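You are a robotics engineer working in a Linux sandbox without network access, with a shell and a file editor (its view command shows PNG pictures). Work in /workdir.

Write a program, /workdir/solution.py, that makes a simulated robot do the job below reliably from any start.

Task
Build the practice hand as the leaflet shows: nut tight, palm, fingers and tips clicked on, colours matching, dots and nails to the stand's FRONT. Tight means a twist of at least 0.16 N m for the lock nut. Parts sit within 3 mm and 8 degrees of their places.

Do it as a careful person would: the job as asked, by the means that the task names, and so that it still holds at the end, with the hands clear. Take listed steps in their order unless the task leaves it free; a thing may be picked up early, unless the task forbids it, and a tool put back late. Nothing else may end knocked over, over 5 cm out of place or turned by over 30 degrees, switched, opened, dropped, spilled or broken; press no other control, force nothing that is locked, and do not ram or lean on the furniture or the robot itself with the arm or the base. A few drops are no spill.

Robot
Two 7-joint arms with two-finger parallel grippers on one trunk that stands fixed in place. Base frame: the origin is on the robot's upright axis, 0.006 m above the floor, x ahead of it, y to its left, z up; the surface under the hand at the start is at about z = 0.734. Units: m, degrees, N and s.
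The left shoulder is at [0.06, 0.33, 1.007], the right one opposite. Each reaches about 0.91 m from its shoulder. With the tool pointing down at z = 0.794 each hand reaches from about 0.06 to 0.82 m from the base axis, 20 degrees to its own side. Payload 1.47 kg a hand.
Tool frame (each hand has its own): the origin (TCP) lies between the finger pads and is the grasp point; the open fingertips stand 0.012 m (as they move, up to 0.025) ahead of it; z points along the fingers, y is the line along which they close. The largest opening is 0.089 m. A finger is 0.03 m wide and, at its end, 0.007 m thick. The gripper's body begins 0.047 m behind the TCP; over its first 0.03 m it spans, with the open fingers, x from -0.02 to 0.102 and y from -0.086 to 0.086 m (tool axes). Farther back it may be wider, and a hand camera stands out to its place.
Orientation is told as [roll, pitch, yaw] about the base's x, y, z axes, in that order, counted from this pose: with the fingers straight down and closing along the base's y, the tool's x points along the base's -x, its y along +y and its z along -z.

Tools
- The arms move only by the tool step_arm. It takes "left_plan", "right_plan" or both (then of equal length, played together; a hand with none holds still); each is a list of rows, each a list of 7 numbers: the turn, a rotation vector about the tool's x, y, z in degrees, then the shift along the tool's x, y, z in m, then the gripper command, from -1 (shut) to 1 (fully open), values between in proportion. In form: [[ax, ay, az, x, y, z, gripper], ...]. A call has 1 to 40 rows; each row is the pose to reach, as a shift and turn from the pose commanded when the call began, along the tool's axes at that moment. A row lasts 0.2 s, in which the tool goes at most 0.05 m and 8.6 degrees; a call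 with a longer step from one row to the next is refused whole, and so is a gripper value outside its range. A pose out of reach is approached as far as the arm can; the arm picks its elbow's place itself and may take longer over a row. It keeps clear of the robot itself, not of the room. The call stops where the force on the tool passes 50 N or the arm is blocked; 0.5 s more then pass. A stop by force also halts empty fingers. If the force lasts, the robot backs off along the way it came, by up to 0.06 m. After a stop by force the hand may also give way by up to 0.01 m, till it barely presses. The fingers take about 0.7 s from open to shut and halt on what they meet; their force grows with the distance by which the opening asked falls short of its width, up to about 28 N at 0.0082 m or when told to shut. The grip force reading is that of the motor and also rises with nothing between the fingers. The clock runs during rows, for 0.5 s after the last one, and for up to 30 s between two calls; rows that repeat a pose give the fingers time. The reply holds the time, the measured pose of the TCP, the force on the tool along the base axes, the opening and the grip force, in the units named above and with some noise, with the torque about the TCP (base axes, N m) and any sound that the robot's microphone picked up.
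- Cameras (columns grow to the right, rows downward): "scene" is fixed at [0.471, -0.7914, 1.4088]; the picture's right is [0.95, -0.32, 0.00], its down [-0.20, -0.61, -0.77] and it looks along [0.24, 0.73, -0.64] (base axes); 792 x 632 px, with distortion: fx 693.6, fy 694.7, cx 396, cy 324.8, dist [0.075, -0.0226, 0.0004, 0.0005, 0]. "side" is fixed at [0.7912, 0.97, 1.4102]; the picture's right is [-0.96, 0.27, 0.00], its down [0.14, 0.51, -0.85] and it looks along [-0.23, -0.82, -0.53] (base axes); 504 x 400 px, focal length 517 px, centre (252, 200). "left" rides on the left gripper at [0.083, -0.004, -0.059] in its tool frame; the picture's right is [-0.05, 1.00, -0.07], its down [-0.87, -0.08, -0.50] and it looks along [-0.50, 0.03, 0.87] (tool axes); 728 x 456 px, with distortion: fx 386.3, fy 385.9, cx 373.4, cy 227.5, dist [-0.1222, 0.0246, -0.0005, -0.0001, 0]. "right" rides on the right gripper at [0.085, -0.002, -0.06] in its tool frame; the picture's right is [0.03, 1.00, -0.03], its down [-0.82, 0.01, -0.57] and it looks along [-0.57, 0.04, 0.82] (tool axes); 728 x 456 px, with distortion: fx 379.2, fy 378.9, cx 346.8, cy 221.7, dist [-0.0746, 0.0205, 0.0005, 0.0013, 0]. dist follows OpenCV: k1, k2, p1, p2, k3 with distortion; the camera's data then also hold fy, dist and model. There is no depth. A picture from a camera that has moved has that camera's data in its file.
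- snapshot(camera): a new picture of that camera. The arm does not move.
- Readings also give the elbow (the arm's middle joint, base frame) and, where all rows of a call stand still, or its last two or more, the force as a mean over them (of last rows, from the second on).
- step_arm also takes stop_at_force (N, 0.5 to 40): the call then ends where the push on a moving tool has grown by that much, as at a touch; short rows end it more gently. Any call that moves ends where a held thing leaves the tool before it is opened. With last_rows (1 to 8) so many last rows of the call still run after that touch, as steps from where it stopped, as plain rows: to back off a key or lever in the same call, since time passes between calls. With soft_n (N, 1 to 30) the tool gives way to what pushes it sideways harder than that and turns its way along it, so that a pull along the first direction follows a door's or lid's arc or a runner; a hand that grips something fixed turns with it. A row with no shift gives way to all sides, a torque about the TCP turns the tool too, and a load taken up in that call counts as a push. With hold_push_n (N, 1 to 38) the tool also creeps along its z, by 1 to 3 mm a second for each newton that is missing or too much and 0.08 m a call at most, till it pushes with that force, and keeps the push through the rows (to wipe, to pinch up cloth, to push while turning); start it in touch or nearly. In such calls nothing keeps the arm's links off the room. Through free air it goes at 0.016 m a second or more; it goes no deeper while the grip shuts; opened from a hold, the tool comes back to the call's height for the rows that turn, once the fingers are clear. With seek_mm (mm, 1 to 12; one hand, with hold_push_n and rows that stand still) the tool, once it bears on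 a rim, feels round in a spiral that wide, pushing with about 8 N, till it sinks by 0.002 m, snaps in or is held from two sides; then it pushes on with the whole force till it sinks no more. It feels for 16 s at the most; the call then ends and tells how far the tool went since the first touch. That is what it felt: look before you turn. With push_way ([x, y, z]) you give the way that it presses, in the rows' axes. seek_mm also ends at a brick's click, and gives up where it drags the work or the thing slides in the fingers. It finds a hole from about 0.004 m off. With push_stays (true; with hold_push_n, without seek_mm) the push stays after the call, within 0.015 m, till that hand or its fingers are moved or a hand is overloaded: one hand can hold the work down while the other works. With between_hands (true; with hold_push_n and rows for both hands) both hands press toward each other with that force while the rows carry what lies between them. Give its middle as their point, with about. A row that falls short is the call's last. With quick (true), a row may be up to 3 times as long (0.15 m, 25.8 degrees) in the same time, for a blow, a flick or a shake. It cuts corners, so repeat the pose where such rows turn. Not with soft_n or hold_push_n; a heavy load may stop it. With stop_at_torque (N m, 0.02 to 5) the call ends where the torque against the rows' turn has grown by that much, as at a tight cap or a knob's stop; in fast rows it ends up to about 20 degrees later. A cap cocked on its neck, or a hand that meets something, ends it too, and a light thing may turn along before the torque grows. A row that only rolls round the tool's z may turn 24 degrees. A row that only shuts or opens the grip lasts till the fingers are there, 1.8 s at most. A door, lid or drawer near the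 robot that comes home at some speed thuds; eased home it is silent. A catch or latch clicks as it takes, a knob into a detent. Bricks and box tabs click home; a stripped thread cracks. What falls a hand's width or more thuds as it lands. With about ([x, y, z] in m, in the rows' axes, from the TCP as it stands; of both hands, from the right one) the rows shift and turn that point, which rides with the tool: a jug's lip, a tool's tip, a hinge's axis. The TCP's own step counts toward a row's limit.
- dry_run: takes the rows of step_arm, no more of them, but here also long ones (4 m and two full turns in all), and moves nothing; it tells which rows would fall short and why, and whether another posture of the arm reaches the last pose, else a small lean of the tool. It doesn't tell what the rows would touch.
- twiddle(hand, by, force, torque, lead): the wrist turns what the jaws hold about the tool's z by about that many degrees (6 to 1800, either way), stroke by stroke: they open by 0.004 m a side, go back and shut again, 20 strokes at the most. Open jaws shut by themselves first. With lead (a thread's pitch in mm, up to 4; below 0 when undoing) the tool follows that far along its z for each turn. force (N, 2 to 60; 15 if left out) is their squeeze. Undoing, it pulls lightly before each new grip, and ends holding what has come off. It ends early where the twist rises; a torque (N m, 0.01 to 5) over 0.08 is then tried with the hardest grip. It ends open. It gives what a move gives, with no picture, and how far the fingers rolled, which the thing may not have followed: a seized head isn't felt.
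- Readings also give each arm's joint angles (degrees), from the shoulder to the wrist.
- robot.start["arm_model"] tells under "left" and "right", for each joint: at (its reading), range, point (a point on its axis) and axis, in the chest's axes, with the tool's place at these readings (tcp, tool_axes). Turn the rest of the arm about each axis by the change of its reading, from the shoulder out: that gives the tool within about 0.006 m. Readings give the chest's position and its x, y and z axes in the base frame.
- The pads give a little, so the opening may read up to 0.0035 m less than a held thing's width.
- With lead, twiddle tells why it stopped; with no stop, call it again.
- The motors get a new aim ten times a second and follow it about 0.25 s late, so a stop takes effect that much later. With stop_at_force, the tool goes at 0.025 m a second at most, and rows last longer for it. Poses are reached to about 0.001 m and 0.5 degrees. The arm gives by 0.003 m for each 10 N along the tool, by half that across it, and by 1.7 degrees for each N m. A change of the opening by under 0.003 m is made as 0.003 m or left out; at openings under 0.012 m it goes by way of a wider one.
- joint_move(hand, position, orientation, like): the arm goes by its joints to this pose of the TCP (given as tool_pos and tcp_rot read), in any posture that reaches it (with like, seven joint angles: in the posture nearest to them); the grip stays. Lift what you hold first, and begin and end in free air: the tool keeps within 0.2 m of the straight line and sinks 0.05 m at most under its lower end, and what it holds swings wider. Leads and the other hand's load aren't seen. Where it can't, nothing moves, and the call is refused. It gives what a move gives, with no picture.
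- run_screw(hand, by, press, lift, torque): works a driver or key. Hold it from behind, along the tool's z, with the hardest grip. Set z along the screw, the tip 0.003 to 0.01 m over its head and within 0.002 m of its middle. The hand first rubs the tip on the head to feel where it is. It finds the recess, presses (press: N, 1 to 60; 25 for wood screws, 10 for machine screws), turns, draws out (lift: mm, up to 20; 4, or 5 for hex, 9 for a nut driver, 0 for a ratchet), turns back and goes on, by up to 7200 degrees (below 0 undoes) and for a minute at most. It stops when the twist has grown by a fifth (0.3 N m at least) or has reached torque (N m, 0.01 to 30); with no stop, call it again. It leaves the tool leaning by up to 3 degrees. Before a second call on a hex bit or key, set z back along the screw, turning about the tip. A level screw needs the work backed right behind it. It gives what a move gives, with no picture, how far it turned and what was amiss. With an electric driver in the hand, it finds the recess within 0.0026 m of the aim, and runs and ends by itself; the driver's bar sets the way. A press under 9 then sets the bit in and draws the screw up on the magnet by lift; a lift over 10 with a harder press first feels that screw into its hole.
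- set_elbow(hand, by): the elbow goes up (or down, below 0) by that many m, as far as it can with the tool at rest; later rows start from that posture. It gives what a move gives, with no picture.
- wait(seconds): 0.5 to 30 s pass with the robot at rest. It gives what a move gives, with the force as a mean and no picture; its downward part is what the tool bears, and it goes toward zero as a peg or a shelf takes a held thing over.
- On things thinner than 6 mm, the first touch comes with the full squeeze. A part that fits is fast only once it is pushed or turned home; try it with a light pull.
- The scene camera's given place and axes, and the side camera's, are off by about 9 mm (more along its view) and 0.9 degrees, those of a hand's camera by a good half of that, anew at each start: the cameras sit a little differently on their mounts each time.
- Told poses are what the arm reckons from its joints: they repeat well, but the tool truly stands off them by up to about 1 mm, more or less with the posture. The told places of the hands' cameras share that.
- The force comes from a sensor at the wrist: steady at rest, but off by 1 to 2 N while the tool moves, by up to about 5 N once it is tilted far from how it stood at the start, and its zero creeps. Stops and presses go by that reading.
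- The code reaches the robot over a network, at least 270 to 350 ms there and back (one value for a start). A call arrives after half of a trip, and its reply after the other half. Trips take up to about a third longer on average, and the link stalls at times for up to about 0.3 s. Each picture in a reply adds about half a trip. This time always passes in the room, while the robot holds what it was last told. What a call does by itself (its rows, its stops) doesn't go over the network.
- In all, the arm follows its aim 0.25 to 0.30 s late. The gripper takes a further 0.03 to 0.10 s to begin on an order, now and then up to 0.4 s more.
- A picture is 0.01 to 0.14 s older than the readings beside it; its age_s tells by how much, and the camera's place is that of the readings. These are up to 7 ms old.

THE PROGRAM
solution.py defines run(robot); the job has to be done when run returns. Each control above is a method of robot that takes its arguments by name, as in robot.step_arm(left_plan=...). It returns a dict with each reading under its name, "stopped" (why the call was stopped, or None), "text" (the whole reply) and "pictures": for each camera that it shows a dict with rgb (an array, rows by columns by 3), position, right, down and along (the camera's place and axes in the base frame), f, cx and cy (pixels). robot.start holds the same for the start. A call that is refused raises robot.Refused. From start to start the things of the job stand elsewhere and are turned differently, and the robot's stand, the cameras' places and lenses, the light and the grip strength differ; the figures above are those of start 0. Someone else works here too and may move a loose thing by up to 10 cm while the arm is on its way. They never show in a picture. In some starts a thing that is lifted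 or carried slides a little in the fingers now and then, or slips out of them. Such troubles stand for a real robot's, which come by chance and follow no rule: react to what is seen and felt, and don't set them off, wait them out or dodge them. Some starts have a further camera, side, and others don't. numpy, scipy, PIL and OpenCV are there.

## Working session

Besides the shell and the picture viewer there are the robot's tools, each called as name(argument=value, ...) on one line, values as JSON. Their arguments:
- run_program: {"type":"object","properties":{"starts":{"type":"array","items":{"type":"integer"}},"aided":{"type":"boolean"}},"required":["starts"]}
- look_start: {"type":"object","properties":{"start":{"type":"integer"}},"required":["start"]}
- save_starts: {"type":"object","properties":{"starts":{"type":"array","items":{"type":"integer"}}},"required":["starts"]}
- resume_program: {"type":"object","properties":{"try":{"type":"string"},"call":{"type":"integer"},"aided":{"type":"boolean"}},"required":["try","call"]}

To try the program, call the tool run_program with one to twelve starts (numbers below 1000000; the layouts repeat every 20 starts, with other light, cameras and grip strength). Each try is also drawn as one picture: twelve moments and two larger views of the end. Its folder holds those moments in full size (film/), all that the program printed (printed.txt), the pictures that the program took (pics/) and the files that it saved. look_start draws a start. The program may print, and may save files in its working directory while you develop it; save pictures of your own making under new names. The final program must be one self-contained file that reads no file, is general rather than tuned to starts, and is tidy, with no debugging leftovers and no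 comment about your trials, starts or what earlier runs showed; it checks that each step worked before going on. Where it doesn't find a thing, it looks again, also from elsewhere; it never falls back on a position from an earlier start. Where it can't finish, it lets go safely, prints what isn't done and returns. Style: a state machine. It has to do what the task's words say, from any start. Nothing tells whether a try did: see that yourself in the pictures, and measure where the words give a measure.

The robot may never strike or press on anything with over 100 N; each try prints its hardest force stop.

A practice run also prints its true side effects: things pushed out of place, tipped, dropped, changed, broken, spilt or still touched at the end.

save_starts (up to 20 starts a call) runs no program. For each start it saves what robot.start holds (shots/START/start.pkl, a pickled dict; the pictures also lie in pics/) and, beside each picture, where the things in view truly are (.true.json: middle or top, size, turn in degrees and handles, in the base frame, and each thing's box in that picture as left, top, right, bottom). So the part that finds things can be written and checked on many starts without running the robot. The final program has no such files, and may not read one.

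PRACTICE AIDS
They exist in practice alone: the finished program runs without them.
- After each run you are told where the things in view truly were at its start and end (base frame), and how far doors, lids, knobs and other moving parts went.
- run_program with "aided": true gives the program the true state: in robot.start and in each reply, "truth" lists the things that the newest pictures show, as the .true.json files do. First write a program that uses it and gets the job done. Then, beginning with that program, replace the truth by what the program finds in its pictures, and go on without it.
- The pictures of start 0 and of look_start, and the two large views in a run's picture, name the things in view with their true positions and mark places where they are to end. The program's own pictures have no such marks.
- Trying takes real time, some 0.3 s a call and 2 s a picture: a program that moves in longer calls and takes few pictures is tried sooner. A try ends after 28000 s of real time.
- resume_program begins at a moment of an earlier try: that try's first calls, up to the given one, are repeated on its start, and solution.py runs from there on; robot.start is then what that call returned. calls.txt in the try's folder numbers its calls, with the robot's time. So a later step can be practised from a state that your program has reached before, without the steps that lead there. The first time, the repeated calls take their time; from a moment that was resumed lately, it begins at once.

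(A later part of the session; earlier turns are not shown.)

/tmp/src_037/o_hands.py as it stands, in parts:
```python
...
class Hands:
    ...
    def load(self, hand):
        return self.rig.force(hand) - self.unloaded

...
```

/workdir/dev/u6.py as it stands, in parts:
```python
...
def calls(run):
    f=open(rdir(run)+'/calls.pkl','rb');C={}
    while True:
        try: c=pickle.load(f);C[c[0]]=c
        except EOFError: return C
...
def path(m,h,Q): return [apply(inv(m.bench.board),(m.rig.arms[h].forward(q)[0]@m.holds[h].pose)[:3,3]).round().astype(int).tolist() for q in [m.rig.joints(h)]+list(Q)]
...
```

run_program(starts=[826,828,838,832,834,835,837,839,820,824,836,829])

```text
start 826: the program ran to its end; ended at 2326 s after 1248 calls; force stops 0; side effects: none; picture: runs/037_start826/film.png
truly, at the start (base frame, m): wrist collar middle [0.859, 0.123, 0.748], turned 63.0 degrees; wrist sleeve middle [0.647, -0.113, 0.767], turned 70.0 degrees; lock nut middle [0.676, 0.351, 0.747], turned 75.0 degrees; practice palm middle [0.741, -0.081, 0.756], turned 51.0 degrees; practice thumb middle [0.784, 0.301, 0.751], turned 5.0 degrees; practice index finger middle [0.755, 0.414, 0.769], turned -86.0 degrees; practice middle finger middle [0.749, 0.189, 0.773], turned 154.0 degrees; practice ring finger middle [0.746, 0.351, 0.77], turned -169.0 degrees; practice little finger middle [0.748, 0.259, 0.763], turned -1.0 degrees; red nail fingertip middle [0.694, -0.344, 0.742], turned 95.0 degrees; pink nail fingertip middle [0.781, -0.277, 0.749], turned 2.0 degrees; purple nail fingertip middle [0.587, -0.006, 0.746], turned 95.0 degrees; teal nail fingertip middle [0.582, -0.286, 0.741], turned 176.0 degrees; yellow nail fingertip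 middle [0.627, -0.218, 0.748], turned -35.0 degrees; staff t-shirt middle [0.726, 0.632, 0.783], its own corners (two of the hem, then the upper outer ends) [[0.766, 0.732, 0.739], [0.748, 0.699, 0.739], [0.683, 0.728, 0.768], [0.698, 0.728, 0.741]], the middle of its top edge [0.705, 0.573, 0.816], 12% lying open; wash tub middle [0.72, 0.628, 0.773], turned 1.0 degrees
truly, at the end (base frame, m): wrist collar middle [0.724, 0.082, 0.768], turned 47.0 degrees; wrist sleeve middle [0.724, 0.082, 0.793], turned 100.0 degrees; lock nut middle [0.724, 0.083, 0.825], turned -55.0 degrees; practice palm middle [0.724, 0.069, 0.885], turned -88.0 degrees; practice thumb middle [0.726, 0.022, 0.897], turned -87.0 degrees; practice index finger middle [0.725, 0.048, 0.951], turned -88.0 degrees; practice middle finger middle [0.724, 0.071, 0.956], turned -89.0 degrees; practice ring finger middle [0.723, 0.094, 0.953], turned -86.0 degrees; practice little finger middle [0.722, 0.117, 0.945], turned -87.0 degrees; red nail fingertip middle [0.726, 0.022, 0.925], turned -88.0 degrees; pink nail fingertip middle [0.724, 0.048, 0.986], turned -90.0 degrees; purple nail fingertip middle [0.724, 0.071, 0.996], turned -84.0 degrees; teal nail fingertip middle [0.723, 0.095, 0.99], turned -89.0 degrees; yellow nail fingertip middle [0.722, 0.117, 0.974], turned -87.0 degrees; guest towel middle [0.685, -0.498, 0.754], its own corners [[0.64, -0.451, 0.736], [0.701, -0.512, 0.739], [0.766, -0.596, 0.739], [0.734, -0.391, 0.739]], 35% lying open
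pick: the jaws missed the ring tip
The practice hand is built.

start 828: the program ran to its end; ended at 2422 s after 1278 calls; force stops 0; side effects: none; picture: runs/037_start828/film.png
truly, at the start (base frame, m): wrist collar middle [0.628, 0.309, 0.764], turned -75.0 degrees; wrist sleeve middle [0.725, -0.216, 0.783], turned -177.0 degrees; lock nut middle [0.58, 0.377, 0.763], turned 125.0 degrees; practice palm middle [0.713, -0.032, 0.773], turned -12.0 degrees; practice thumb middle [0.739, 0.33, 0.767], turned 106.0 degrees; practice index finger middle [0.674, 0.446, 0.784], turned 49.0 degrees; practice middle finger middle [0.708, 0.258, 0.765], turned -86.0 degrees; practice ring finger middle [0.687, 0.403, 0.786], turned 69.0 degrees; practice little finger middle [0.698, 0.293, 0.778], turned -59.0 degrees; red nail fingertip middle [0.679, -0.156, 0.766], turned 19.0 degrees; pink nail fingertip middle [0.587, -0.083, 0.765], turned -40.0 degrees; purple nail fingertip middle [0.559, 0.04, 0.765], turned -114.0 degrees; teal nail fingertip middle [0.841, -0.071, 0.765], turned 158.0 degrees; yellow nail fingertip middle [0.706, -0.272, 0.76], turned -74.0 degrees; practice hand stand middle [0.675, 0.125, 0.811], turned -84.0 degrees
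truly, at the end (base frame, m): wrist collar middle [0.675, 0.126, 0.784], turned -42.0 degrees; wrist sleeve middle [0.674, 0.125, 0.809], turned -145.0 degrees; lock nut middle [0.674, 0.126, 0.841], turned 35.0 degrees; practice palm middle [0.676, 0.112, 0.9], turned -85.0 degrees; practice thumb middle [0.68, 0.065, 0.913], turned -84.0 degrees; practice index finger middle [0.677, 0.091, 0.967], turned -85.0 degrees; practice middle finger middle [0.675, 0.114, 0.971], turned -86.0 degrees; practice ring finger middle [0.673, 0.137, 0.968], turned -84.0 degrees; practice little finger middle [0.671, 0.16, 0.961], turned -85.0 degrees; red nail fingertip middle [0.679, 0.065, 0.94], turned -87.0 degrees; pink nail fingertip middle [0.677, 0.091, 1.002], turned -85.0 degrees; purple nail fingertip middle [0.675, 0.114, 1.011], turned -85.0 degrees; teal nail fingertip middle [0.673, 0.137, 1.005], turned -84.0 degrees; yellow nail fingertip middle [0.671, 0.16, 0.99], turned -85.0 degrees; guest towel middle [0.678, -0.458, 0.769], its own corners [[0.63, -0.414, 0.751], [0.695, -0.47, 0.755], [0.767, -0.549, 0.754], [0.719, -0.347, 0.754]], 35% lying open; staff t-shirt middle [0.637, 0.672, 0.798], its own corners (two of the hem, then the upper outer ends) [[0.67, 0.775, 0.754], [0.654, 0.741, 0.754], [0.587, 0.765, 0.784], [0.602, 0.766, 0.756]], the middle of its top edge [0.621, 0.612, 0.831], 12% lying open
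The practice hand is built.

start 838: the program ran to its end; ended at 2372 s after 1230 calls; force stops 0; side effects: none; picture: runs/037_start838/film.png
truly, at the start (base frame, m): wrist collar middle [0.811, 0.365, 0.765], turned 11.0 degrees; wrist sleeve middle [0.681, -0.159, 0.784], turned -143.0 degrees; lock nut middle [0.627, 0.346, 0.764], turned -19.0 degrees; practice palm middle [0.763, -0.079, 0.809], turned -83.0 degrees; practice thumb middle [0.578, 0.259, 0.768], turned 95.0 degrees; practice index finger middle [0.747, 0.399, 0.766], turned 37.0 degrees; practice middle finger middle [0.723, 0.199, 0.79], turned -80.0 degrees; practice ring finger middle [0.716, 0.372, 0.787], turned -93.0 degrees; practice little finger middle [0.743, 0.248, 0.779], turned 10.0 degrees; red nail fingertip middle [0.753, -0.342, 0.759], turned 75.0 degrees; pink nail fingertip middle [0.778, -0.285, 0.766], turned 144.0 degrees; purple nail fingertip middle [0.593, -0.057, 0.766], turned 103.0 degrees; teal nail fingertip middle [0.701, -0.26, 0.766], turned 112.0 degrees; yellow nail fingertip middle [0.619, -0.247, 0.765], turned -112.0 degrees
truly, at the end (base frame, m): wrist collar middle [0.698, 0.093, 0.785], turned 4.0 degrees; wrist sleeve middle [0.697, 0.093, 0.81], turned -115.0 degrees; lock nut middle [0.697, 0.093, 0.842], turned -151.0 degrees; practice palm middle [0.698, 0.079, 0.901], turned -88.0 degrees; practice thumb middle [0.7, 0.032, 0.914], turned -87.0 degrees; practice index finger middle [0.699, 0.059, 0.968], turned -89.0 degrees; practice middle finger middle [0.698, 0.082, 0.972], turned -88.0 degrees; practice ring finger middle [0.697, 0.104, 0.969], turned -89.0 degrees; practice little finger middle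 [0.696, 0.127, 0.962], turned -87.0 degrees; red nail fingertip middle [0.699, 0.032, 0.941], turned -88.0 degrees; pink nail fingertip middle [0.698, 0.058, 1.003], turned -84.0 degrees; purple nail fingertip middle [0.697, 0.081, 1.012], turned -88.0 degrees; teal nail fingertip middle [0.696, 0.104, 1.006], turned -87.0 degrees; yellow nail fingertip middle [0.695, 0.128, 0.991], turned -86.0 degrees; guest towel middle [0.661, -0.489, 0.771], its own corners [[0.616, -0.442, 0.752], [0.677, -0.503, 0.756], [0.743, -0.586, 0.755], [0.71, -0.381, 0.755]], 35% lying open
The practice hand is built.

start 832: the program ran to its end; ended at 2843 s after 1472 calls; force stops 0; side effects: none; picture: runs/037_start832/film.png
truly, at the start (base frame, m): wrist collar middle [0.605, 0.253, 0.757], turned -102.0 degrees; wrist sleeve middle [0.69, -0.309, 0.776], turned 3.0 degrees; lock nut middle [0.615, 0.344, 0.756], turned 32.0 degrees; practice palm middle [0.73, -0.087, 0.767], turned 102.0 degrees; practice thumb middle [0.744, 0.34, 0.76], turned 84.0 degrees; practice index finger middle [0.694, 0.423, 0.777], turned -17.0 degrees; practice middle finger middle [0.723, 0.205, 0.758], turned 7.0 degrees; practice ring finger middle [0.704, 0.365, 0.779], turned 11.0 degrees; practice little finger middle [0.71, 0.294, 0.757], turned -51.0 degrees; red nail fingertip middle [0.663, -0.382, 0.751], turned -135.0 degrees; pink nail fingertip middle [0.592, -0.229, 0.758], turned 160.0 degrees; purple nail fingertip middle [0.547, -0.073, 0.75], turned 101.0 degrees; teal nail fingertip middle [0.817, -0.13, 0.757], turned 139.0 degrees; yellow nail fingertip middle [0.655, -0.115, 0.756], turned 60.0 degrees; staff t-shirt middle [0.639, 0.626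, 0.791], its own corners (two of the hem, then the upper outer ends) [[0.671, 0.729, 0.747], [0.656, 0.695, 0.747], [0.588, 0.718, 0.776], [0.603, 0.719, 0.749]], the middle of its top edge [0.624, 0.565, 0.824], 12% lying open; wash tub middle [0.633, 0.622, 0.782], turned 6.0 degrees
truly, at the end (base frame, m): wrist collar middle [0.684, 0.08, 0.777], turned -66.0 degrees; wrist sleeve middle [0.684, 0.079, 0.802], turned 9.0 degrees; lock nut middle [0.683, 0.079, 0.834], turned -96.0 degrees; practice palm middle [0.685, 0.066, 0.893], turned -82.0 degrees; practice thumb middle [0.691, 0.019, 0.905], turned -81.0 degrees; practice index finger middle [0.688, 0.045, 0.959], turned -83.0 degrees; practice middle finger middle [0.685, 0.068, 0.964], turned -81.0 degrees; practice ring finger middle [0.682, 0.091, 0.961], turned -82.0 degrees; practice little finger middle [0.679, 0.114, 0.953], turned -81.0 degrees; red nail fingertip middle [0.691, 0.019, 0.933], turned -82.0 degrees; pink nail fingertip middle [0.687, 0.045, 0.995], turned -81.0 degrees; purple nail fingertip middle [0.684, 0.068, 1.005], turned -82.0 degrees; teal nail fingertip middle [0.681, 0.091, 0.998], turned -82.0 degrees; yellow nail fingertip middle [0.678, 0.113, 0.983], turned -81.0 degrees; guest towel middle [0.694, -0.503, 0.762], its own corners [[0.645, -0.461, 0.744], [0.711, -0.516, 0.748], [0.784, -0.594, 0.747], [0.734, -0.392, 0.747]], 35% lying open; staff t-shirt middle [0.639, 0.626, 0.791], its own corners (two of the hem, then the upper outer ends) [[0.671, 0.729, 0.747], [0.656, 0.695, 0.747], [0.588, 0.718, 0.776], [0.603, 0.719, 0.749]], the middle of its top edge [0.624, 0.565, 0.824], 12% lying open
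set_down: the middle finger slipped out of the jaws
pick: the middle finger slipped out of the jaws
The practice hand is built.

start 834: the program ran to its end; ended at 2406 s after 1274 calls; force stops 0; side effects: none; picture: runs/037_start834/film.png
truly, at the start (base frame, m): wrist collar middle [0.554, 0.291, 0.751], turned 134.0 degrees; wrist sleeve middle [0.557, -0.143, 0.762], turned 9.0 degrees; lock nut middle [0.609, 0.408, 0.75], turned -57.0 degrees; practice palm middle [0.763, -0.012, 0.795], turned -85.0 degrees; practice thumb middle [0.758, 0.453, 0.754], turned -89.0 degrees; practice index finger middle [0.702, 0.489, 0.772], turned -106.0 degrees; practice middle finger middle [0.719, 0.296, 0.753], turned 95.0 degrees; practice ring finger middle [0.708, 0.446, 0.773], turned 7.0 degrees; practice little finger middle [0.727, 0.329, 0.766], turned -6.0 degrees; red nail fingertip middle [0.607, -0.106, 0.754], turned -75.0 degrees; pink nail fingertip middle [0.742, -0.208, 0.752], turned -128.0 degrees; purple nail fingertip middle [0.696, 0.054, 0.753], turned 103.0 degrees; teal nail fingertip middle [0.812, -0.023, 0.752], turned -104.0 degrees; yellow nail fingertip middle [0.605, -0.014, 0.751], turned -62.0 degrees; practice hand stand middle [0.689, 0.157, 0.798], turned -85.0 degrees; practice hand board middle [0.699, 0.158, 0.744], turned -85.0 degrees
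truly, at the end (base frame, m): wrist collar middle [0.689, 0.157, 0.771], turned 50.0 degrees; wrist sleeve middle [0.689, 0.157, 0.796], turned 44.0 degrees; lock nut middle [0.689, 0.157, 0.828], turned -146.0 degrees; practice palm middle [0.69, 0.143, 0.888], turned -86.0 degrees; practice thumb middle [0.693, 0.096, 0.9], turned -87.0 degrees; practice index finger middle [0.691, 0.122, 0.954], turned -86.0 degrees; practice middle finger middle [0.69, 0.145, 0.959], turned -87.0 degrees; practice ring finger middle [0.688, 0.168, 0.956], turned -87.0 degrees; practice little finger middle [0.687, 0.191, 0.948], turned -84.0 degrees; red nail fingertip middle [0.692, 0.096, 0.927], turned -87.0 degrees; pink nail fingertip middle [0.69, 0.122, 0.989], turned -87.0 degrees; purple nail fingertip middle [0.689, 0.145, 0.998], turned -87.0 degrees; teal nail fingertip middle [0.688, 0.168, 0.993], turned -85.0 degrees; yellow nail fingertip middle [0.686, 0.191, 0.977], turned -85.0 degrees; guest towel middle [0.683, -0.426, 0.757], its own corners [[0.635, -0.382, 0.739], [0.7, -0.439, 0.742], [0.77, -0.519, 0.742], [0.726, -0.316, 0.742]], 35% lying open
The practice hand is built.

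start 835: the program ran to its end; ended at 5269 s after 3080 calls; force stops 0; side effects: hand middle tip on the floor; picture: runs/037_start835/film.png
truly, at the start (base frame, m): wrist collar middle [0.56, 0.447, 0.763], turned 165.0 degrees; wrist sleeve middle [0.676, -0.118, 0.782], turned 32.0 degrees; lock nut middle [0.617, 0.482, 0.762], turned -23.0 degrees; practice palm middle [0.739, -0.015, 0.77], turned -158.0 degrees; practice thumb middle [0.549, 0.18, 0.766], turned -93.0 degrees; practice index finger middle [0.72, 0.531, 0.784], turned 62.0 degrees; practice middle finger middle [0.727, 0.303, 0.788], turned -145.0 degrees; practice ring finger middle [0.721, 0.463, 0.785], turned 83.0 degrees; practice little finger middle [0.706, 0.389, 0.764], turned 146.0 degrees; red nail fingertip middle [0.662, -0.224, 0.757], turned 70.0 degrees; pink nail fingertip middle [0.596, 0.035, 0.764], turned 33.0 degrees; purple nail fingertip middle [0.56, 0.054, 0.764], turned 147.0 degrees; teal nail fingertip middle [0.54, -0.1, 0.756], turned -141.0 degrees; yellow nail fingertip middle [0.712, -0.196, 0.763], turned -47.0 degrees; guest towel middle [0.641, -0.389, 0.769], its own corners [[0.596, -0.343, 0.751], [0.657, -0.403, 0.754], [0.723, -0.487, 0.754], [0.69, -0.282, 0.753]], 35% lying open
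truly, at the end (base frame, m): wrist collar middle [0.678, 0.192, 0.783], turned 40.0 degrees; wrist sleeve middle [0.678, 0.192, 0.808], turned 102.0 degrees; lock nut middle [0.678, 0.192, 0.84], turned -148.0 degrees; practice palm middle [0.679, 0.178, 0.899], turned -88.0 degrees; practice thumb middle [0.681, 0.131, 0.912], turned -91.0 degrees; practice index finger middle [0.679, 0.158, 0.966], turned -91.0 degrees; practice middle finger middle [0.678, 0.181, 0.971], turned -88.0 degrees; practice ring finger middle [0.678, 0.204, 0.968], turned -86.0 degrees; practice little finger middle [0.677, 0.227, 0.96], turned -87.0 degrees; red nail fingertip middle [0.68, 0.131, 0.94], turned -87.0 degrees; pink nail fingertip middle [0.679, 0.158, 1.001], turned -88.0 degrees; purple nail fingertip middle [0.254, 0.635, 0.017], turned 96.0 degrees; teal nail fingertip middle [0.677, 0.204, 1.004], turned -82.0 degrees; yellow nail fingertip middle [0.676, 0.227, 0.99], turned -85.0 degrees; guest towel middle [0.641, -0.389, 0.769], its own corners [[0.596, -0.343, 0.751], [0.657, -0.403, 0.754], [0.723, -0.487, 0.754], [0.69, -0.282, 0.753]], 35% lying open; practice hand stand middle [0.678, 0.192, 0.81], turned -88.0 degrees
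pick: the palm slipped out of the jaws
put_on: the thumb finger slipped out of the jaws
locate: the middle tip is not where it seemed to be
set_down: the middle tip slipped out of the jaws
Not done: middle tip

start 837: the program ran to its end; ended at 2525 s after 1341 calls; force stops 0; side effects: none; picture: runs/037_start837/film.png
truly, at the start (base frame, m): wrist collar middle [0.587, 0.327, 0.752], turned -48.0 degrees; wrist sleeve middle [0.607, -0.118, 0.771], turned -77.0 degrees; lock nut middle [0.614, 0.421, 0.751], turned 70.0 degrees; practice palm middle [0.737, -0.012, 0.762], turned 170.0 degrees; practice thumb middle [0.792, 0.308, 0.755], turned -14.0 degrees; practice index finger middle [0.729, 0.485, 0.773], turned 122.0 degrees; practice middle finger middle [0.737, 0.278, 0.777], turned 6.0 degrees; practice ring finger middle [0.711, 0.429, 0.774], turned 101.0 degrees; practice little finger middle [0.706, 0.346, 0.753], turned -83.0 degrees; red nail fingertip middle [0.737, -0.306, 0.746], turned -143.0 degrees; pink nail fingertip middle [0.711, -0.183, 0.753], turned 156.0 degrees; purple nail fingertip middle [0.597, 0.038, 0.753], turned -48.0 degrees; teal nail fingertip middle [0.668, -0.109, 0.753], turned 87.0 degrees; yellow nail fingertip middle [0.554, -0.077, 0.744], turned 180.0 degrees; practice hand stand middle [0.701, 0.151, 0.799], turned -86.0 degrees
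truly, at the end (base frame, m): wrist collar middle [0.702, 0.151, 0.772], turned -11.0 degrees; wrist sleeve middle [0.701, 0.152, 0.797], turned -83.0 degrees; lock nut middle [0.701, 0.151, 0.829], turned -17.0 degrees; practice palm middle [0.702, 0.137, 0.888], turned -86.0 degrees; practice thumb middle [0.706, 0.09, 0.901], turned -85.0 degrees; practice index finger middle [0.704, 0.117, 0.955], turned -84.0 degrees; practice middle finger middle [0.702, 0.14, 0.96], turned -86.0 degrees; practice ring finger middle [0.7, 0.163, 0.957], turned -86.0 degrees; practice little finger middle [0.699, 0.186, 0.949], turned -87.0 degrees; red nail fingertip middle [0.705, 0.09, 0.928], turned -87.0 degrees; pink nail fingertip middle [0.703, 0.117, 0.99], turned -84.0 degrees; purple nail fingertip middle [0.702, 0.14, 0.999], turned -86.0 degrees; teal nail fingertip middle [0.7, 0.162, 0.994], turned -89.0 degrees; yellow nail fingertip middle [0.698, 0.185, 0.978], turned -88.0 degrees; guest towel middle [0.689, -0.432, 0.757], its own corners [[0.641, -0.387, 0.74], [0.705, -0.445, 0.743], [0.775, -0.525, 0.744], [0.733, -0.322, 0.743]], 35% lying open
locate: the sleeve is not where it seemed to be
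set_down: the little tip slipped out of the jaws
The practice hand is built.

start 839: the program ran to its end; ended at 2527 s after 1310 calls; force stops 0; side effects: none; picture: runs/037_start839/film.png
truly, at the start (base frame, m): wrist collar middle [0.579, 0.282, 0.764], turned -71.0 degrees; wrist sleeve middle [0.676, -0.161, 0.783], turned 119.0 degrees; lock nut middle [0.625, 0.408, 0.763], turned 57.0 degrees; practice palm middle [0.754, -0.04, 0.773], turned 72.0 degrees; practice thumb middle [0.575, 0.143, 0.767], turned 157.0 degrees; practice index finger middle [0.726, 0.458, 0.766], turned 63.0 degrees; practice middle finger middle [0.751, 0.257, 0.789], turned -19.0 degrees; practice ring finger middle [0.754, 0.419, 0.786], turned 66.0 degrees; practice little finger middle [0.732, 0.323, 0.778], turned 40.0 degrees; red nail fingertip middle [0.665, -0.257, 0.762], turned 153.0 degrees; pink nail fingertip middle [0.582, -0.024, 0.765], turned -55.0 degrees; purple nail fingertip middle [0.573, 0.098, 0.765], turned -39.0 degrees; teal nail fingertip middle [0.686, -0.076, 0.765], turned -141.0 degrees; yellow nail fingertip middle [0.634, -0.312, 0.756], turned 131.0 degrees; practice hand stand middle [0.693, 0.146, 0.811], turned -92.0 degrees; practice hand board middle [0.703, 0.145, 0.756], turned -92.0 degrees
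truly, at the end (base frame, m): wrist collar middle [0.692, 0.146, 0.784], turned 42.0 degrees; wrist sleeve middle [0.692, 0.146, 0.809], turned 142.0 degrees; lock nut middle [0.692, 0.146, 0.841], turned -41.0 degrees; practice palm middle [0.692, 0.132, 0.9], turned -92.0 degrees; practice thumb middle [0.69, 0.085, 0.913], turned -94.0 degrees; practice index finger middle [0.691, 0.112, 0.967], turned -91.0 degrees; practice middle finger middle [0.692, 0.135, 0.971], turned -93.0 degrees; practice ring finger middle [0.693, 0.158, 0.968], turned -95.0 degrees; practice little finger middle [0.694, 0.181, 0.961], turned -93.0 degrees; red nail fingertip middle [0.689, 0.085, 0.941], turned -92.0 degrees; pink nail fingertip middle [0.69, 0.112, 1.002], turned -93.0 degrees; purple nail fingertip middle [0.691, 0.135, 1.011], turned -93.0 degrees; teal nail fingertip middle [0.692, 0.157, 1.005], turned -93.0 degrees; yellow nail fingertip middle [0.693, 0.181, 0.99], turned -90.0 degrees; guest towel middle [0.621, -0.432, 0.77], its own corners [[0.579, -0.383, 0.752], [0.636, -0.447, 0.755], [0.697, -0.535, 0.755], [0.676, -0.328, 0.754]], 35% lying open
The practice hand is built.

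start 820: the program ran to its end; ended at 2567 s after 1320 calls; force stops 0; side effects: none; picture: runs/037_start820/film.png
truly, at the start (base frame, m): wrist collar middle [0.56, 0.197, 0.746], turned -127.0 degrees; wrist sleeve middle [0.517, -0.298, 0.764], turned 105.0 degrees; lock nut middle [0.652, 0.278, 0.748], turned 5.0 degrees; practice palm middle [0.743, -0.163, 0.793], turned -94.0 degrees; practice thumb middle [0.787, 0.272, 0.752], turned -136.0 degrees; practice index finger middle [0.758, 0.341, 0.769], turned 104.0 degrees; practice middle finger middle [0.755, 0.12, 0.774], turned -98.0 degrees; practice ring finger middle [0.754, 0.286, 0.771], turned 0.0 degrees; practice little finger middle [0.746, 0.203, 0.749], turned 82.0 degrees; red nail fingertip middle [0.669, -0.256, 0.751], turned 2.0 degrees; pink nail fingertip middle [0.57, -0.179, 0.75], turned 153.0 degrees; purple nail fingertip middle [0.56, -0.105, 0.75], turned -41.0 degrees; teal nail fingertip middle [0.699, -0.319, 0.75], turned 20.0 degrees; yellow nail fingertip middle [0.71, -0.444, 0.741], turned 75.0 degrees; staff t-shirt middle [0.749, 0.561, 0.784], its own corners (two of the hem, then the upper outer ends) [[0.799, 0.657, 0.74], [0.778, 0.626, 0.739], [0.716, 0.66, 0.769], [0.731, 0.659, 0.742]], the middle of its top edge [0.724, 0.504, 0.816], 12% lying open; wash tub middle [0.743, 0.558, 0.774], turned -4.0 degrees
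truly, at the end (base frame, m): wrist collar middle [0.695, 0.016, 0.769], turned -26.0 degrees; wrist sleeve middle [0.695, 0.016, 0.794], turned 14.0 degrees; lock nut middle [0.695, 0.016, 0.826], turned -136.0 degrees; practice palm middle [0.693, 0.002, 0.885], turned -98.0 degrees; practice thumb middle [0.686, -0.044, 0.898], turned -101.0 degrees; practice index finger middle [0.69, -0.018, 0.952], turned -98.0 degrees; practice middle finger middle [0.693, 0.005, 0.956], turned -98.0 degrees; practice ring finger middle [0.697, 0.027, 0.953], turned -98.0 degrees; practice little finger middle [0.7, 0.05, 0.946], turned -98.0 degrees; red nail fingertip middle [0.686, -0.044, 0.925], turned -98.0 degrees; pink nail fingertip middle [0.69, -0.018, 0.987], turned -97.0 degrees; purple nail fingertip middle [0.693, 0.005, 0.996], turned -94.0 degrees; teal nail fingertip middle [0.696, 0.027, 0.99], turned -101.0 degrees; yellow nail fingertip middle [0.7, 0.05, 0.976], turned -98.0 degrees; guest towel middle [0.602, -0.56, 0.755], its own corners [[0.561, -0.509, 0.737], [0.616, -0.576, 0.74], [0.673, -0.665, 0.739], [0.661, -0.458, 0.739]], 35% lying open
The practice hand is built.

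start 824: the program ran to its end; ended at 2705 s after 1381 calls; force stops 0; side effects: none; picture: runs/037_start824/film.png
truly, at the start (base frame, m): wrist collar middle [0.582, 0.078, 0.764], turned 89.0 degrees; wrist sleeve middle [0.657, -0.312, 0.783], turned -139.0 degrees; lock nut middle [0.647, 0.334, 0.763], turned 98.0 degrees; practice palm middle [0.704, -0.14, 0.772], turned -27.0 degrees; practice thumb middle [0.79, 0.288, 0.767], turned 127.0 degrees; practice index finger middle [0.762, 0.389, 0.785], turned 173.0 degrees; practice middle finger middle [0.753, 0.191, 0.766], turned 111.0 degrees; practice ring finger middle [0.746, 0.332, 0.786], turned -73.0 degrees; practice little finger middle [0.741, 0.22, 0.779], turned 2.0 degrees; red nail fingertip middle [0.573, -0.152, 0.767], turned -155.0 degrees; pink nail fingertip middle [0.601, -0.293, 0.765], turned 84.0 degrees; purple nail fingertip middle [0.578, -0.016, 0.766], turned 11.0 degrees; teal nail fingertip middle [0.583, -0.196, 0.765], turned -134.0 degrees; yellow nail fingertip middle [0.781, -0.107, 0.764], turned 138.0 degrees; staff t-shirt middle [0.752, 0.608, 0.799], its own corners (two of the hem, then the upper outer ends) [[0.801, 0.705, 0.755], [0.78, 0.674, 0.755], [0.718, 0.708, 0.784], [0.732, 0.706, 0.757]], the middle of its top edge [0.726, 0.551, 0.832], 12% lying open; wash tub middle [0.745, 0.605, 0.789], turned -4.0 degrees
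truly, at the end (base frame, m): wrist collar middle [0.701, 0.062, 0.784], turned 37.0 degrees; wrist sleeve middle [0.701, 0.063, 0.809], turned -110.0 degrees; lock nut middle [0.701, 0.063, 0.841], turned -28.0 degrees; practice palm middle [0.7, 0.049, 0.901], turned -94.0 degrees; practice thumb middle [0.696, 0.002, 0.913], turned -95.0 degrees; practice index finger middle [0.698, 0.028, 0.967], turned -95.0 degrees; practice middle finger middle [0.7, 0.051, 0.972], turned -95.0 degrees; practice ring finger middle [0.702, 0.074, 0.969], turned -94.0 degrees; practice little finger middle [0.703, 0.097, 0.961], turned -94.0 degrees; red nail fingertip middle [0.696, 0.002, 0.941], turned -95.0 degrees; pink nail fingertip middle [0.698, 0.028, 1.002], turned -95.0 degrees; purple nail fingertip middle [0.7, 0.051, 1.012], turned -92.0 degrees; teal nail fingertip middle [0.701, 0.074, 1.005], turned -94.0 degrees; yellow nail fingertip middle [0.703, 0.097, 0.991], turned -89.0 degrees; guest towel middle [0.612, -0.514, 0.77], its own corners [[0.571, -0.463, 0.752], [0.627, -0.529, 0.756], [0.685, -0.618, 0.755], [0.67, -0.411, 0.755]], 35% lying open
pick: the collar slipped out of the jaws
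The practice hand is built.

start 836: the program ran to its end; ended at 2757 s after 1474 calls; force stops 0; side effects: none; picture: runs/037_start836/film.png
truly, at the start (base frame, m): wrist collar middle [0.58, 0.204, 0.747], turned 162.0 degrees; wrist sleeve middle [0.586, -0.057, 0.762], turned -124.0 degrees; lock nut middle [0.648, 0.402, 0.75], turned 12.0 degrees; practice palm middle [0.804, -0.033, 0.795], turned -80.0 degrees; practice thumb middle [0.582, 0.342, 0.746], turned 66.0 degrees; practice index finger middle [0.761, 0.469, 0.771], turned -1.0 degrees; practice middle finger middle [0.77, 0.25, 0.776], turned 178.0 degrees; practice ring finger middle [0.762, 0.428, 0.773], turned 41.0 degrees; practice little finger middle [0.768, 0.305, 0.765], turned 118.0 degrees; red nail fingertip middle [0.74, -0.179, 0.753], turned 9.0 degrees; pink nail fingertip middle [0.578, -0.124, 0.744], turned 34.0 degrees; purple nail fingertip middle [0.613, 0.068, 0.752], turned -156.0 degrees; teal nail fingertip middle [0.846, -0.066, 0.751], turned -176.0 degrees; yellow nail fingertip middle [0.749, -0.222, 0.75], turned -146.0 degrees; practice hand stand middle [0.734, 0.138, 0.798], turned -88.0 degrees; practice hand board middle [0.744, 0.139, 0.743], turned -88.0 degrees
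truly, at the end (base frame, m): wrist collar middle [0.735, 0.139, 0.771], turned -86.0 degrees; wrist sleeve middle [0.735, 0.139, 0.796], turned -94.0 degrees; lock nut middle [0.734, 0.138, 0.828], turned -120.0 degrees; practice palm middle [0.735, 0.125, 0.887], turned -87.0 degrees; practice thumb middle [0.738, 0.078, 0.899], turned -87.0 degrees; practice index finger middle [0.736, 0.104, 0.953], turned -87.0 degrees; practice middle finger middle [0.735, 0.127, 0.958], turned -87.0 degrees; practice ring finger middle [0.734, 0.15, 0.955], turned -87.0 degrees; practice little finger middle [0.732, 0.173, 0.947], turned -88.0 degrees; red nail fingertip middle [0.737, 0.077, 0.927], turned -91.0 degrees; pink nail fingertip middle [0.736, 0.104, 0.989], turned -86.0 degrees; purple nail fingertip middle [0.734, 0.127, 0.998], turned -83.0 degrees; teal nail fingertip middle [0.733, 0.15, 0.992], turned -88.0 degrees; yellow nail fingertip middle [0.732, 0.173, 0.977], turned -87.0 degrees; guest towel middle [0.704, -0.444, 0.756], its own corners [[0.658, -0.397, 0.738], [0.72, -0.457, 0.742], [0.787, -0.54, 0.741], [0.751, -0.335, 0.741]], 35% lying open
pick: the thumb tip is no longer where it was
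The practice hand is built.

start 829: the program ran to its end; ended at 2857 s after 1447 calls; force stops 1, the hardest at 50 N; side effects: none; picture: runs/037_start829/film.png
truly, at the start (base frame, m): wrist collar middle [0.825, 0.132, 0.756], turned -3.0 degrees; wrist sleeve middle [0.6, -0.093, 0.775], turned 42.0 degrees; lock nut middle [0.603, 0.425, 0.755], turned -85.0 degrees; practice palm middle [0.773, -0.011, 0.8], turned -102.0 degrees; practice thumb middle [0.59, 0.138, 0.759], turned -140.0 degrees; practice index finger middle [0.716, 0.461, 0.757], turned -78.0 degrees; practice middle finger middle [0.726, 0.28, 0.781], turned -7.0 degrees; practice ring finger middle [0.738, 0.41, 0.757], turned -93.0 degrees; practice little finger middle [0.741, 0.348, 0.756], turned 112.0 degrees; red nail fingertip middle [0.648, -0.149, 0.758], turned 138.0 degrees; pink nail fingertip middle [0.6, -0.039, 0.757], turned 37.0 degrees; purple nail fingertip middle [0.603, 0.017, 0.757], turned 127.0 degrees; teal nail fingertip middle [0.656, -0.26, 0.749], turned 13.0 degrees; yellow nail fingertip middle [0.715, -0.036, 0.756], turned 124.0 degrees; staff t-shirt middle [0.671, 0.703, 0.79], its own corners (two of the hem, then the upper outer ends) [[0.706, 0.806, 0.746], [0.69, 0.772, 0.746], [0.623, 0.796, 0.776], [0.638, 0.798, 0.749]], the middle of its top edge [0.655, 0.643, 0.823], 12% lying open; wash tub middle [0.665, 0.699, 0.781], turned 5.0 degrees
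truly, at the end (base frame, m): wrist collar middle [0.702, 0.155, 0.776], turned 32.0 degrees; wrist sleeve middle [0.703, 0.155, 0.801], turned 91.0 degrees; lock nut middle [0.702, 0.155, 0.833], turned -168.0 degrees; practice palm middle [0.703, 0.142, 0.892], turned -86.0 degrees; practice thumb middle [0.707, 0.094, 0.905], turned -85.0 degrees; practice index finger middle [0.705, 0.121, 0.959], turned -88.0 degrees; practice middle finger middle [0.703, 0.144, 0.963], turned -88.0 degrees; practice ring finger middle [0.702, 0.167, 0.96], turned -87.0 degrees; practice little finger middle [0.7, 0.19, 0.953], turned -83.0 degrees; red nail fingertip middle [0.706, 0.094, 0.932], turned -85.0 degrees; pink nail fingertip middle [0.704, 0.121, 0.994], turned -86.0 degrees; purple nail fingertip middle [0.703, 0.144, 1.003], turned -86.0 degrees; teal nail fingertip middle [0.701, 0.167, 0.997], turned -83.0 degrees; yellow nail fingertip middle [0.7, 0.19, 0.982], turned -83.0 degrees; guest towel middle [0.699, -0.427, 0.762], its own corners [[0.651, -0.383, 0.743], [0.716, -0.44, 0.747], [0.787, -0.519, 0.746], [0.742, -0.317, 0.746]], 35% lying open
pick: the thumb finger slipped out of the jaws
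put_on: the thumb tip slipped out of the jaws
set_down: the right arm was stopped: stopped (right hand): the force on the tool passed its limit at 50 N (the readings are from after the stop); the commanded pose is now the measured one
The practice hand is built.
```

View /workdir/runs/037_start829/film.png

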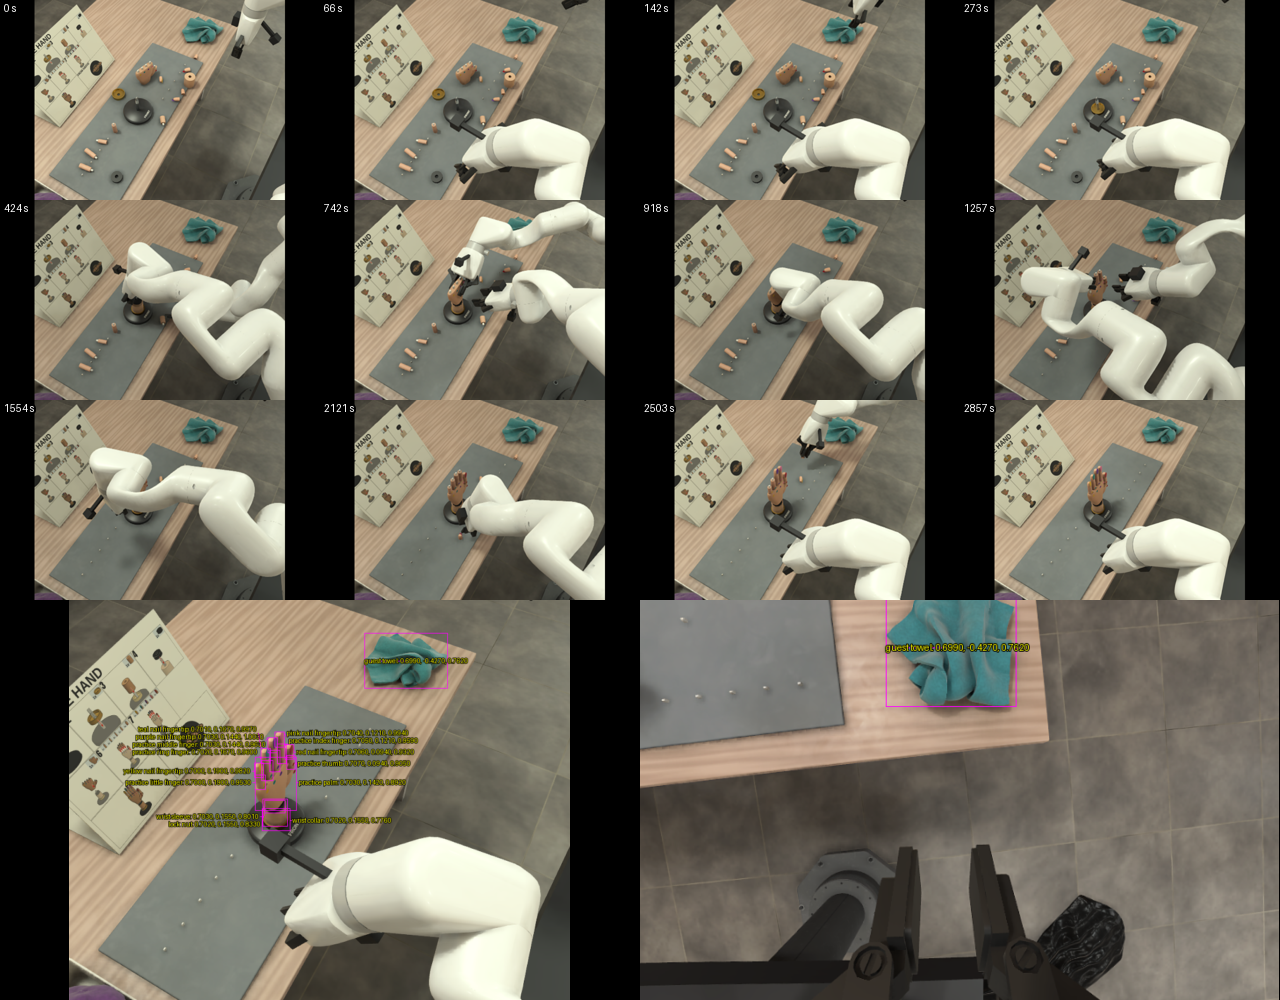

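```bash
cd /workdir; for s in 829 835; do echo == $s; grep -v -E "s (joint_move|step_arm|wait|snapshot)$" runs/037_start$s/calls.txt | grep -v "as much as was asked" | cut -c1-200 | head -30; done; cat runs/037_start829/pics/$(ls runs/037_start829/pics | grep json | sed -n 20p)
```

```text
== 829
== 835
{"position": [0.7953, -0.1005, 0.8817], "right": [0.4733, -0.8792, 0.0553], "down": [-0.7945, -0.3989, 0.4579], "along": [-0.3805, -0.2607, -0.8872], "f": 314.9, "cx": 348.2, "cy": 230.7, "fy": 314.0, "dist": [-0.0519, 0.0138, -0.0005, -0.0009, 0], "model": "radial", "age_s": 0.036}
```

```bash
cd /workdir; cat > dev/seq.py <<'E'
import sys,glob,json,os
r=sys.argv[1];a,b=int(sys.argv[2]),int(sys.argv[3]);P={int(os.path.basename(f).split('_')[0]):f for f in glob.glob(r+'/pics/*.json')}
s='';t0=0
for l in open(r+'/calls.txt'):
    n,t,_,c=l.split()[:4];n=int(n);t=float(t)
    if a<=n<=b:
        if c=='snapshot':
            j=json.load(open(P[n]));print(s,n,'t%.0f'%t,P[n].split('_')[-1][0],[round(x*1e3) for x in j['position']]);s=''
        elif c!='wait': s+=c[0]
    t0=t
E
python3 dev/seq.py runs/037_start829 930 1447
```

```text
Traceback (most recent call last):
  File "/workdir/dev/seq.py", line 8, in <module>
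    j=json.load(open(P[n]));print(s,n,'t%.0f'%t,P[n].split('_')[-1][0],[round(x*1e3) for x in j['position']]);s=''
                     ~^^^
KeyError: 937
```

```bash
cd /workdir; cat > dev/seq.py <<'E'
import sys,glob,json,os
r=sys.argv[1];a,b=int(sys.argv[2]),int(sys.argv[3]);num=lambda f:int(os.path.basename(f).split('_')[0]);P=iter(sorted((f for f in glob.glob(r+'/pics/*.json') if num(f)),key=num))
s=''
for l in open(r+'/calls.txt'):
    n,t,_,c=l.split()[:4];n=int(n);t=float(t)
    f=next(P,None) if c=='snapshot' else None
    if a<=n<=b:
        if c=='snapshot':
            print(s,n,'t%.0f'%t,*(f and (os.path.basename(f)[:-5],[round(x*1e3) for x in json.load(open(f))['position']]) or ()));s=''
        elif c!='wait': s+=c[0]
E
grep -c snapshot runs/037_start829/calls.txt; ls runs/037_start829/pics/*.json | wc -l; python3 dev/seq.py runs/037_start829 960 1447
```

```text
232
236
 961 t1881 1028_right [522, 212, 906]
sssssjjjjjjj 975 t1911 1043_left [492, 139, 898]
jjjjjj 983 t1924 1051_left [540, 328, 900]
sjj 988 t1933 1056_left [546, 283, 902]
ssss 993 t1942 1061_left [543, 290, 896]
jjjjjj 1001 t1964 1069_left [749, 19, 1121]
sjjjjj 1009 t1978 1077_left [749, 19, 1040]
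 1010 t1978 1078_right [493, 78, 962]
s 1012 t1982 1080_left [750, 19, 1035]
 1013 t1982 1081_right [493, 78, 962]
sssssssssssssss 1029 t2018 1098_left [744, 24, 1069]
 1030 t2018 1099_right [493, 78, 962]
jjjjjjjjj 1041 t2037 1110_right [581, -161, 889]
jjjj 1047 t2046 1116_right [486, 11, 888]
jjjsjjj 1056 t2063 1125_left [655, -124, 860]
ssss 1061 t2072 1130_left [657, -122, 870]
jjjjj 1068 t2102 1137_left [610, 288, 922]
sssssjjj 1078 t2123 1148_left [529, 163, 898]
jjjjjj 1086 t2134 1156_left [566, 354, 901]
sjj 1091 t2142 1161_left [612, 244, 917]
ssss 1096 t2151 1166_left [641, 251, 927]
jjjjj 1103 t2174 1173_left [697, 104, 1151]
sjjjj 1110 t2186 1180_left [697, 104, 1131]
 1111 t2186 1181_right [492, 103, 1025]
s 1113 t2190 1183_left [697, 103, 1126]
 1114 t2190 1184_right [492, 103, 1025]
sssssssssssssssss 1132 t2231 1202_left [692, 134, 1145]
 1133 t2232 1203_right [492, 104, 1025]
jjjjjj 1141 t2246 1212_left [486, -29, 888]
jjjj 1147 t2254 1218_left [589, 137, 893]
sjjj 1153 t2266 1224_left [673, 66, 875]
ssss 1158 t2274 1229_left [675, 66, 884]
jjjjjjjj 1168 t2294 1239_left [521, 356, 913]
sssssjjjj 1179 t2317 1250_left [505, 243, 897]
jjj 1184 t2324 1255_left [501, 440, 899]
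sjjj 1190 t2335 1261_left [572, 322, 914]
ssss 1195 t2345 1266_left [581, 349, 929]
jjjjjjjjj 1206 t2387 1278_left [694, 139, 1166]
sjjjj 1213 t2400 1285_left [694, 137, 1142]
 1214 t2400 1286_right [490, 126, 1033]
s 1216 t2404 1288_left [695, 137, 1138]
 1217 t2404 1289_right [490, 126, 1033]
sssssssssssssss 1233 t2440 1305_left [690, 169, 1152]
 1234 t2440 1306_right [490, 126, 1033]
jjjjjjjjj 1245 t2459 1317_right [593, -366, 881]
jjjj 1251 t2467 1323_right [567, -171, 880]
sjj 1256 t2482 1328_right [643, -265, 899]
ssss 1261 t2490 1333_right [646, -244, 918]
jjjjj 1268 t2512 1341_right [536, 158, 818]
sssssjjjjjjjj 1283 t2541 1356_left [536, 165, 898]
jjjj 1289 t2549 1362_left [567, 359, 900]
sjjjj 1296 t2560 1369_left [737, 212, 869]
ssss 1301 t2569 1374_left [729, 213, 864]
jjjjjjjjjjj 1314 t2596 1387_left [640, 260, 1107]
sjjjj 1321 t2608 1394_left [640, 260, 1067]
 1322 t2609 1395_right [548, 17, 1028]
s 1324 t2612 1397_left [640, 260, 1063]
 1325 t2613 1398_right [548, 17, 1028]
sssssssssssss 1339 t2642 1413_left [634, 266, 1098]
 1340 t2643 1414_right [548, 17, 1028]
jjjjjj 1348 t2657 1422_right [686, -157, 887]
jjjj 1354 t2667 1428_right [607, 23, 888]
jjsjjjjj 1364 t2705 1438_left [677, 25, 897]
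ssss 1369 t2715 1443_left [694, -8, 922]
jjjjj 1376 t2727 1450_left [597, 162, 862]
sssssj 1384 t2743 1458_left [501, 191, 898]
jjjjjj 1392 t2754 1466_left [527, 384, 901]
sjjjj 1399 t2765 1473_left [587, 326, 904]
ssss 1404 t2774 1478_left [588, 296, 927]
jj 1408 t2780 1483_left [689, 210, 1173]
sjjjj 1415 t2793 1490_left [690, 210, 1120]
 1416 t2793 1491_right [487, 172, 1012]
s 1418 t2798 1493_left [690, 210, 1115]
 1419 t2798 1494_right [487, 172, 1012]
sssssssssssssssssss 1439 t2841 1514_left [683, 240, 1121]
 1440 t2842 1515_right [487, 172, 1012]
```

```bash
cd /workdir; python3 dev/seq.py runs/037_start829 860 962; sed -n 938,962p runs/037_start829/calls.txt | tr '\n' ';'; sed -n 125,228p src/d_arm.py
```

```text
j 862 t1684 927_left [625, -28, 900]
jjjjj 869 t1694 934_left [622, 130, 871]
jjjjsjjjj 880 t1717 945_right [708, 36, 912]
ssss 885 t1726 951_right [736, 28, 927]
jjjsj 892 t1737 958_right [704, -235, 987]
jjj 897 t1744 963_right [566, 77, 986]
jjj 902 t1751 968_right [728, -281, 893]
jjj 907 t1758 973_right [683, -89, 891]
sjjj 913 t1770 979_right [853, -161, 882]
ssss 918 t1780 984_right [856, -157, 890]
jjjjssjj 928 t1809 994_right [797, -102, 891]
sssssjj 937 t1826 1004_right [684, -256, 893]
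jjj 942 t1833 1009_right [629, -68, 891]
sjj 947 t1844 1014_right [795, -100, 882]
ssss 952 t1853 1019_right [800, -102, 890]
jjjjjjj 961 t1881 1028_right [522, 212, 906]
938 1828.3 s joint_move;939 1829.9 s joint_move;940 1831.5 s joint_move;941 1832.8 s wait;942 1833.2 s snapshot;943 1839.2 s step_arm;944 1840.9 s joint_move;945 1842.7 s joint_move;946 1844.0 s wait;947 1844.4 s snapshot;948 1846.8 s step_arm;949 1848.2 s step_arm;950 1849.5 s step_arm;951 1852.6 s step_arm;952 1853.0 s snapshot;953 1868.9 s joint_move;954 1870.8 s joint_move;955 1872.6 s joint_move;956 1874.5 s joint_move;957 1876.4 s joint_move;958 1877.8 s joint_move;959 1879.3 s joint_move;960 1880.7 s wait;961 1881.0 s snapshot;962 1883.7 s step_arm;    def strain(self, joints):
        """How awkward postures are: near a joint's end, stretched, folded, with the wrist bent back or the elbow low."""
        used = (2 * joints - self.low - self.high) / (self.high - self.low)
        elbow = self.forward(joints)[1][..., 0, 2] - self.shoulder[2]
        excess = np.maximum(joints[..., [3, 3, 5]] * [-1, 1, -1] + [55, -130, -35], 0)
        return (used ** 6).sum(-1) + norm(excess / 20) ** 2 + (300 - elbow) / 300

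    def nudged(self, joints, offset):
        """The nearest posture that has the TCP shifted by offset, however the tool then points."""
        goal = self.forward(joints)[0][:3, 3] + offset
        for _ in range(6):
            here, *moved = self.forward(joints + np.r_[np.zeros((1, 7)), np.eye(7)])[0][:, :3, 3]
            slope = moved - here
            joints = joints + slope @ np.linalg.solve(slope.T @ slope + np.eye(3), goal - here)
        return np.clip(joints, self.low + 9, self.high - 9)


class Rig:
    """The robot's controls, its latest readings and what it was last told."""

    def __init__(self, robot):
        self.robot, self.reading, self.swaying, self.clicks = robot, robot.start, False, 0
        self.arms = {h: Kinematics(robot.start["arm_model"][h], robot.start["chest position"]) for h in HANDS}
        self.asked = {h: self.opening(h) for h in HANDS}
        self.commanded = {h: self.told(h) for h in HANDS}

    def call(self, control, **arguments):
        try:
            reply = getattr(self.robot, control)(**arguments)
        except self.robot.Refused as refusal:
            raise Refusal(f"{control} was refused: {refusal}") from None
        if "left_tool_pos" in reply:
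            self.reading, self.swaying = reply, control == "joint_move"
        self.clicks += any(sound in str(reply.get("heard")) for sound in ("snap", "click"))
        return reply

    def settle(self):
        if self.swaying:
            self.call("wait", seconds=0.5)

    def told(self, hand):
        R = Rotation.from_euler("xyz", self.reading[f"{hand}_tcp_rot"], degrees=True).as_matrix()
        return pose(R @ TOOL_DOWN, np.array(self.reading[f"{hand}_tool_pos"]) * 1e3)

    def tool(self, hand):
        return self.told(hand) @ self.arms[hand].correction(self.joints(hand))

    def joints(self, hand):
        return np.array(self.reading[f"{hand}_joint angles"])

    def opening(self, hand):
        return self.reading[f"{hand}_gripper_width"] * 1e3

    def force(self, hand):
        return np.array(self.reading[f"{hand}_ft_force"])

    def torque(self, hand, point):
        """The torque on the tool about a point, in N m."""
        lever = (self.tool(hand)[:3, 3] - point) / 1e3
        return np.array(self.reading[f"{hand}_torque"]) + np.cross(lever, self.force(hand))

    def play(self, hand, steps, **options):
        """Runs rows, given as steps from the pose last commanded."""
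        grip = float(np.clip(2 * self.asked[hand] / FULL_OPEN - 1, -1, 1))
        rows = [[*turn_of(step).tolist(), *(step[:3, 3] / 1e3).tolist(), grip] for step in steps]
        reply = self.call("step_arm", **{f"{hand}_plan": rows}, **options)
        strayed = reply["stopped"] or options.keys() & {"hold_push_n", "soft_n"}
        self.commanded[hand] = self.told(hand) if strayed else self.commanded[hand] @ steps[-1]
        return reply

    def glide(self, hand, *goals, pace=20.0, **options):
        """Moves the tool along straight lines through the goals, by pace mm a row."""
        back = inv(self.commanded[hand] @ self.arms[hand].correction(self.joints(hand)))
        steps = []
        for A, B in itertools.pairwise([WORLD] + [back @ goal for goal in goals]):
            distance, angle = apart(A, B)
            count = int(max(distance / pace, angle / 8)) + 1
            steps += [blend(A, B, (i + 1) / count) for i in range(count)]
        while True:
            reply = self.play(hand, steps[:40], **options)
            if reply["stopped"] or len(steps) <= 40:
                return reply
            steps = [inv(steps[39]) @ step for step in steps[40:]]

    def lean(self, hand, force, axes):
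        """Adds a force to what the tool exerts, by aiming as much farther as the arm gives, and keeps it to some axes."""
        tool = self.tool(hand)
        outward = frame(Z, tool[:3, 3] - self.arms[hand].shoulder)
        aim = pose(turn(-SAG * force[2] * outward[:, 1]) @ axes, tool[:3, 3] + outward @ GIVE @ outward.T @ force)
        return self.play(hand, [blend(WORLD, inv(tool) @ aim, share) for share in (0.33, 0.67, 1, 1, 1)])

    def jaws(self, hand, opening):
        self.asked[hand] = opening
        return self.play(hand, [WORLD])

    def swing(self, hand, joints):
        T = self.arms[hand].told(joints)
        angles = Rotation.from_matrix(T[:3, :3] @ TOOL_DOWN).as_euler("xyz", degrees=True)
        reply = self.call("joint_move", hand=hand, position=(T[:3, 3] / 1e3).tolist(),
                          orientation=angles.tolist(), like=joints.tolist())
        self.commanded[hand] = self.told(hand) if reply["stopped"] else T
        return reply
```

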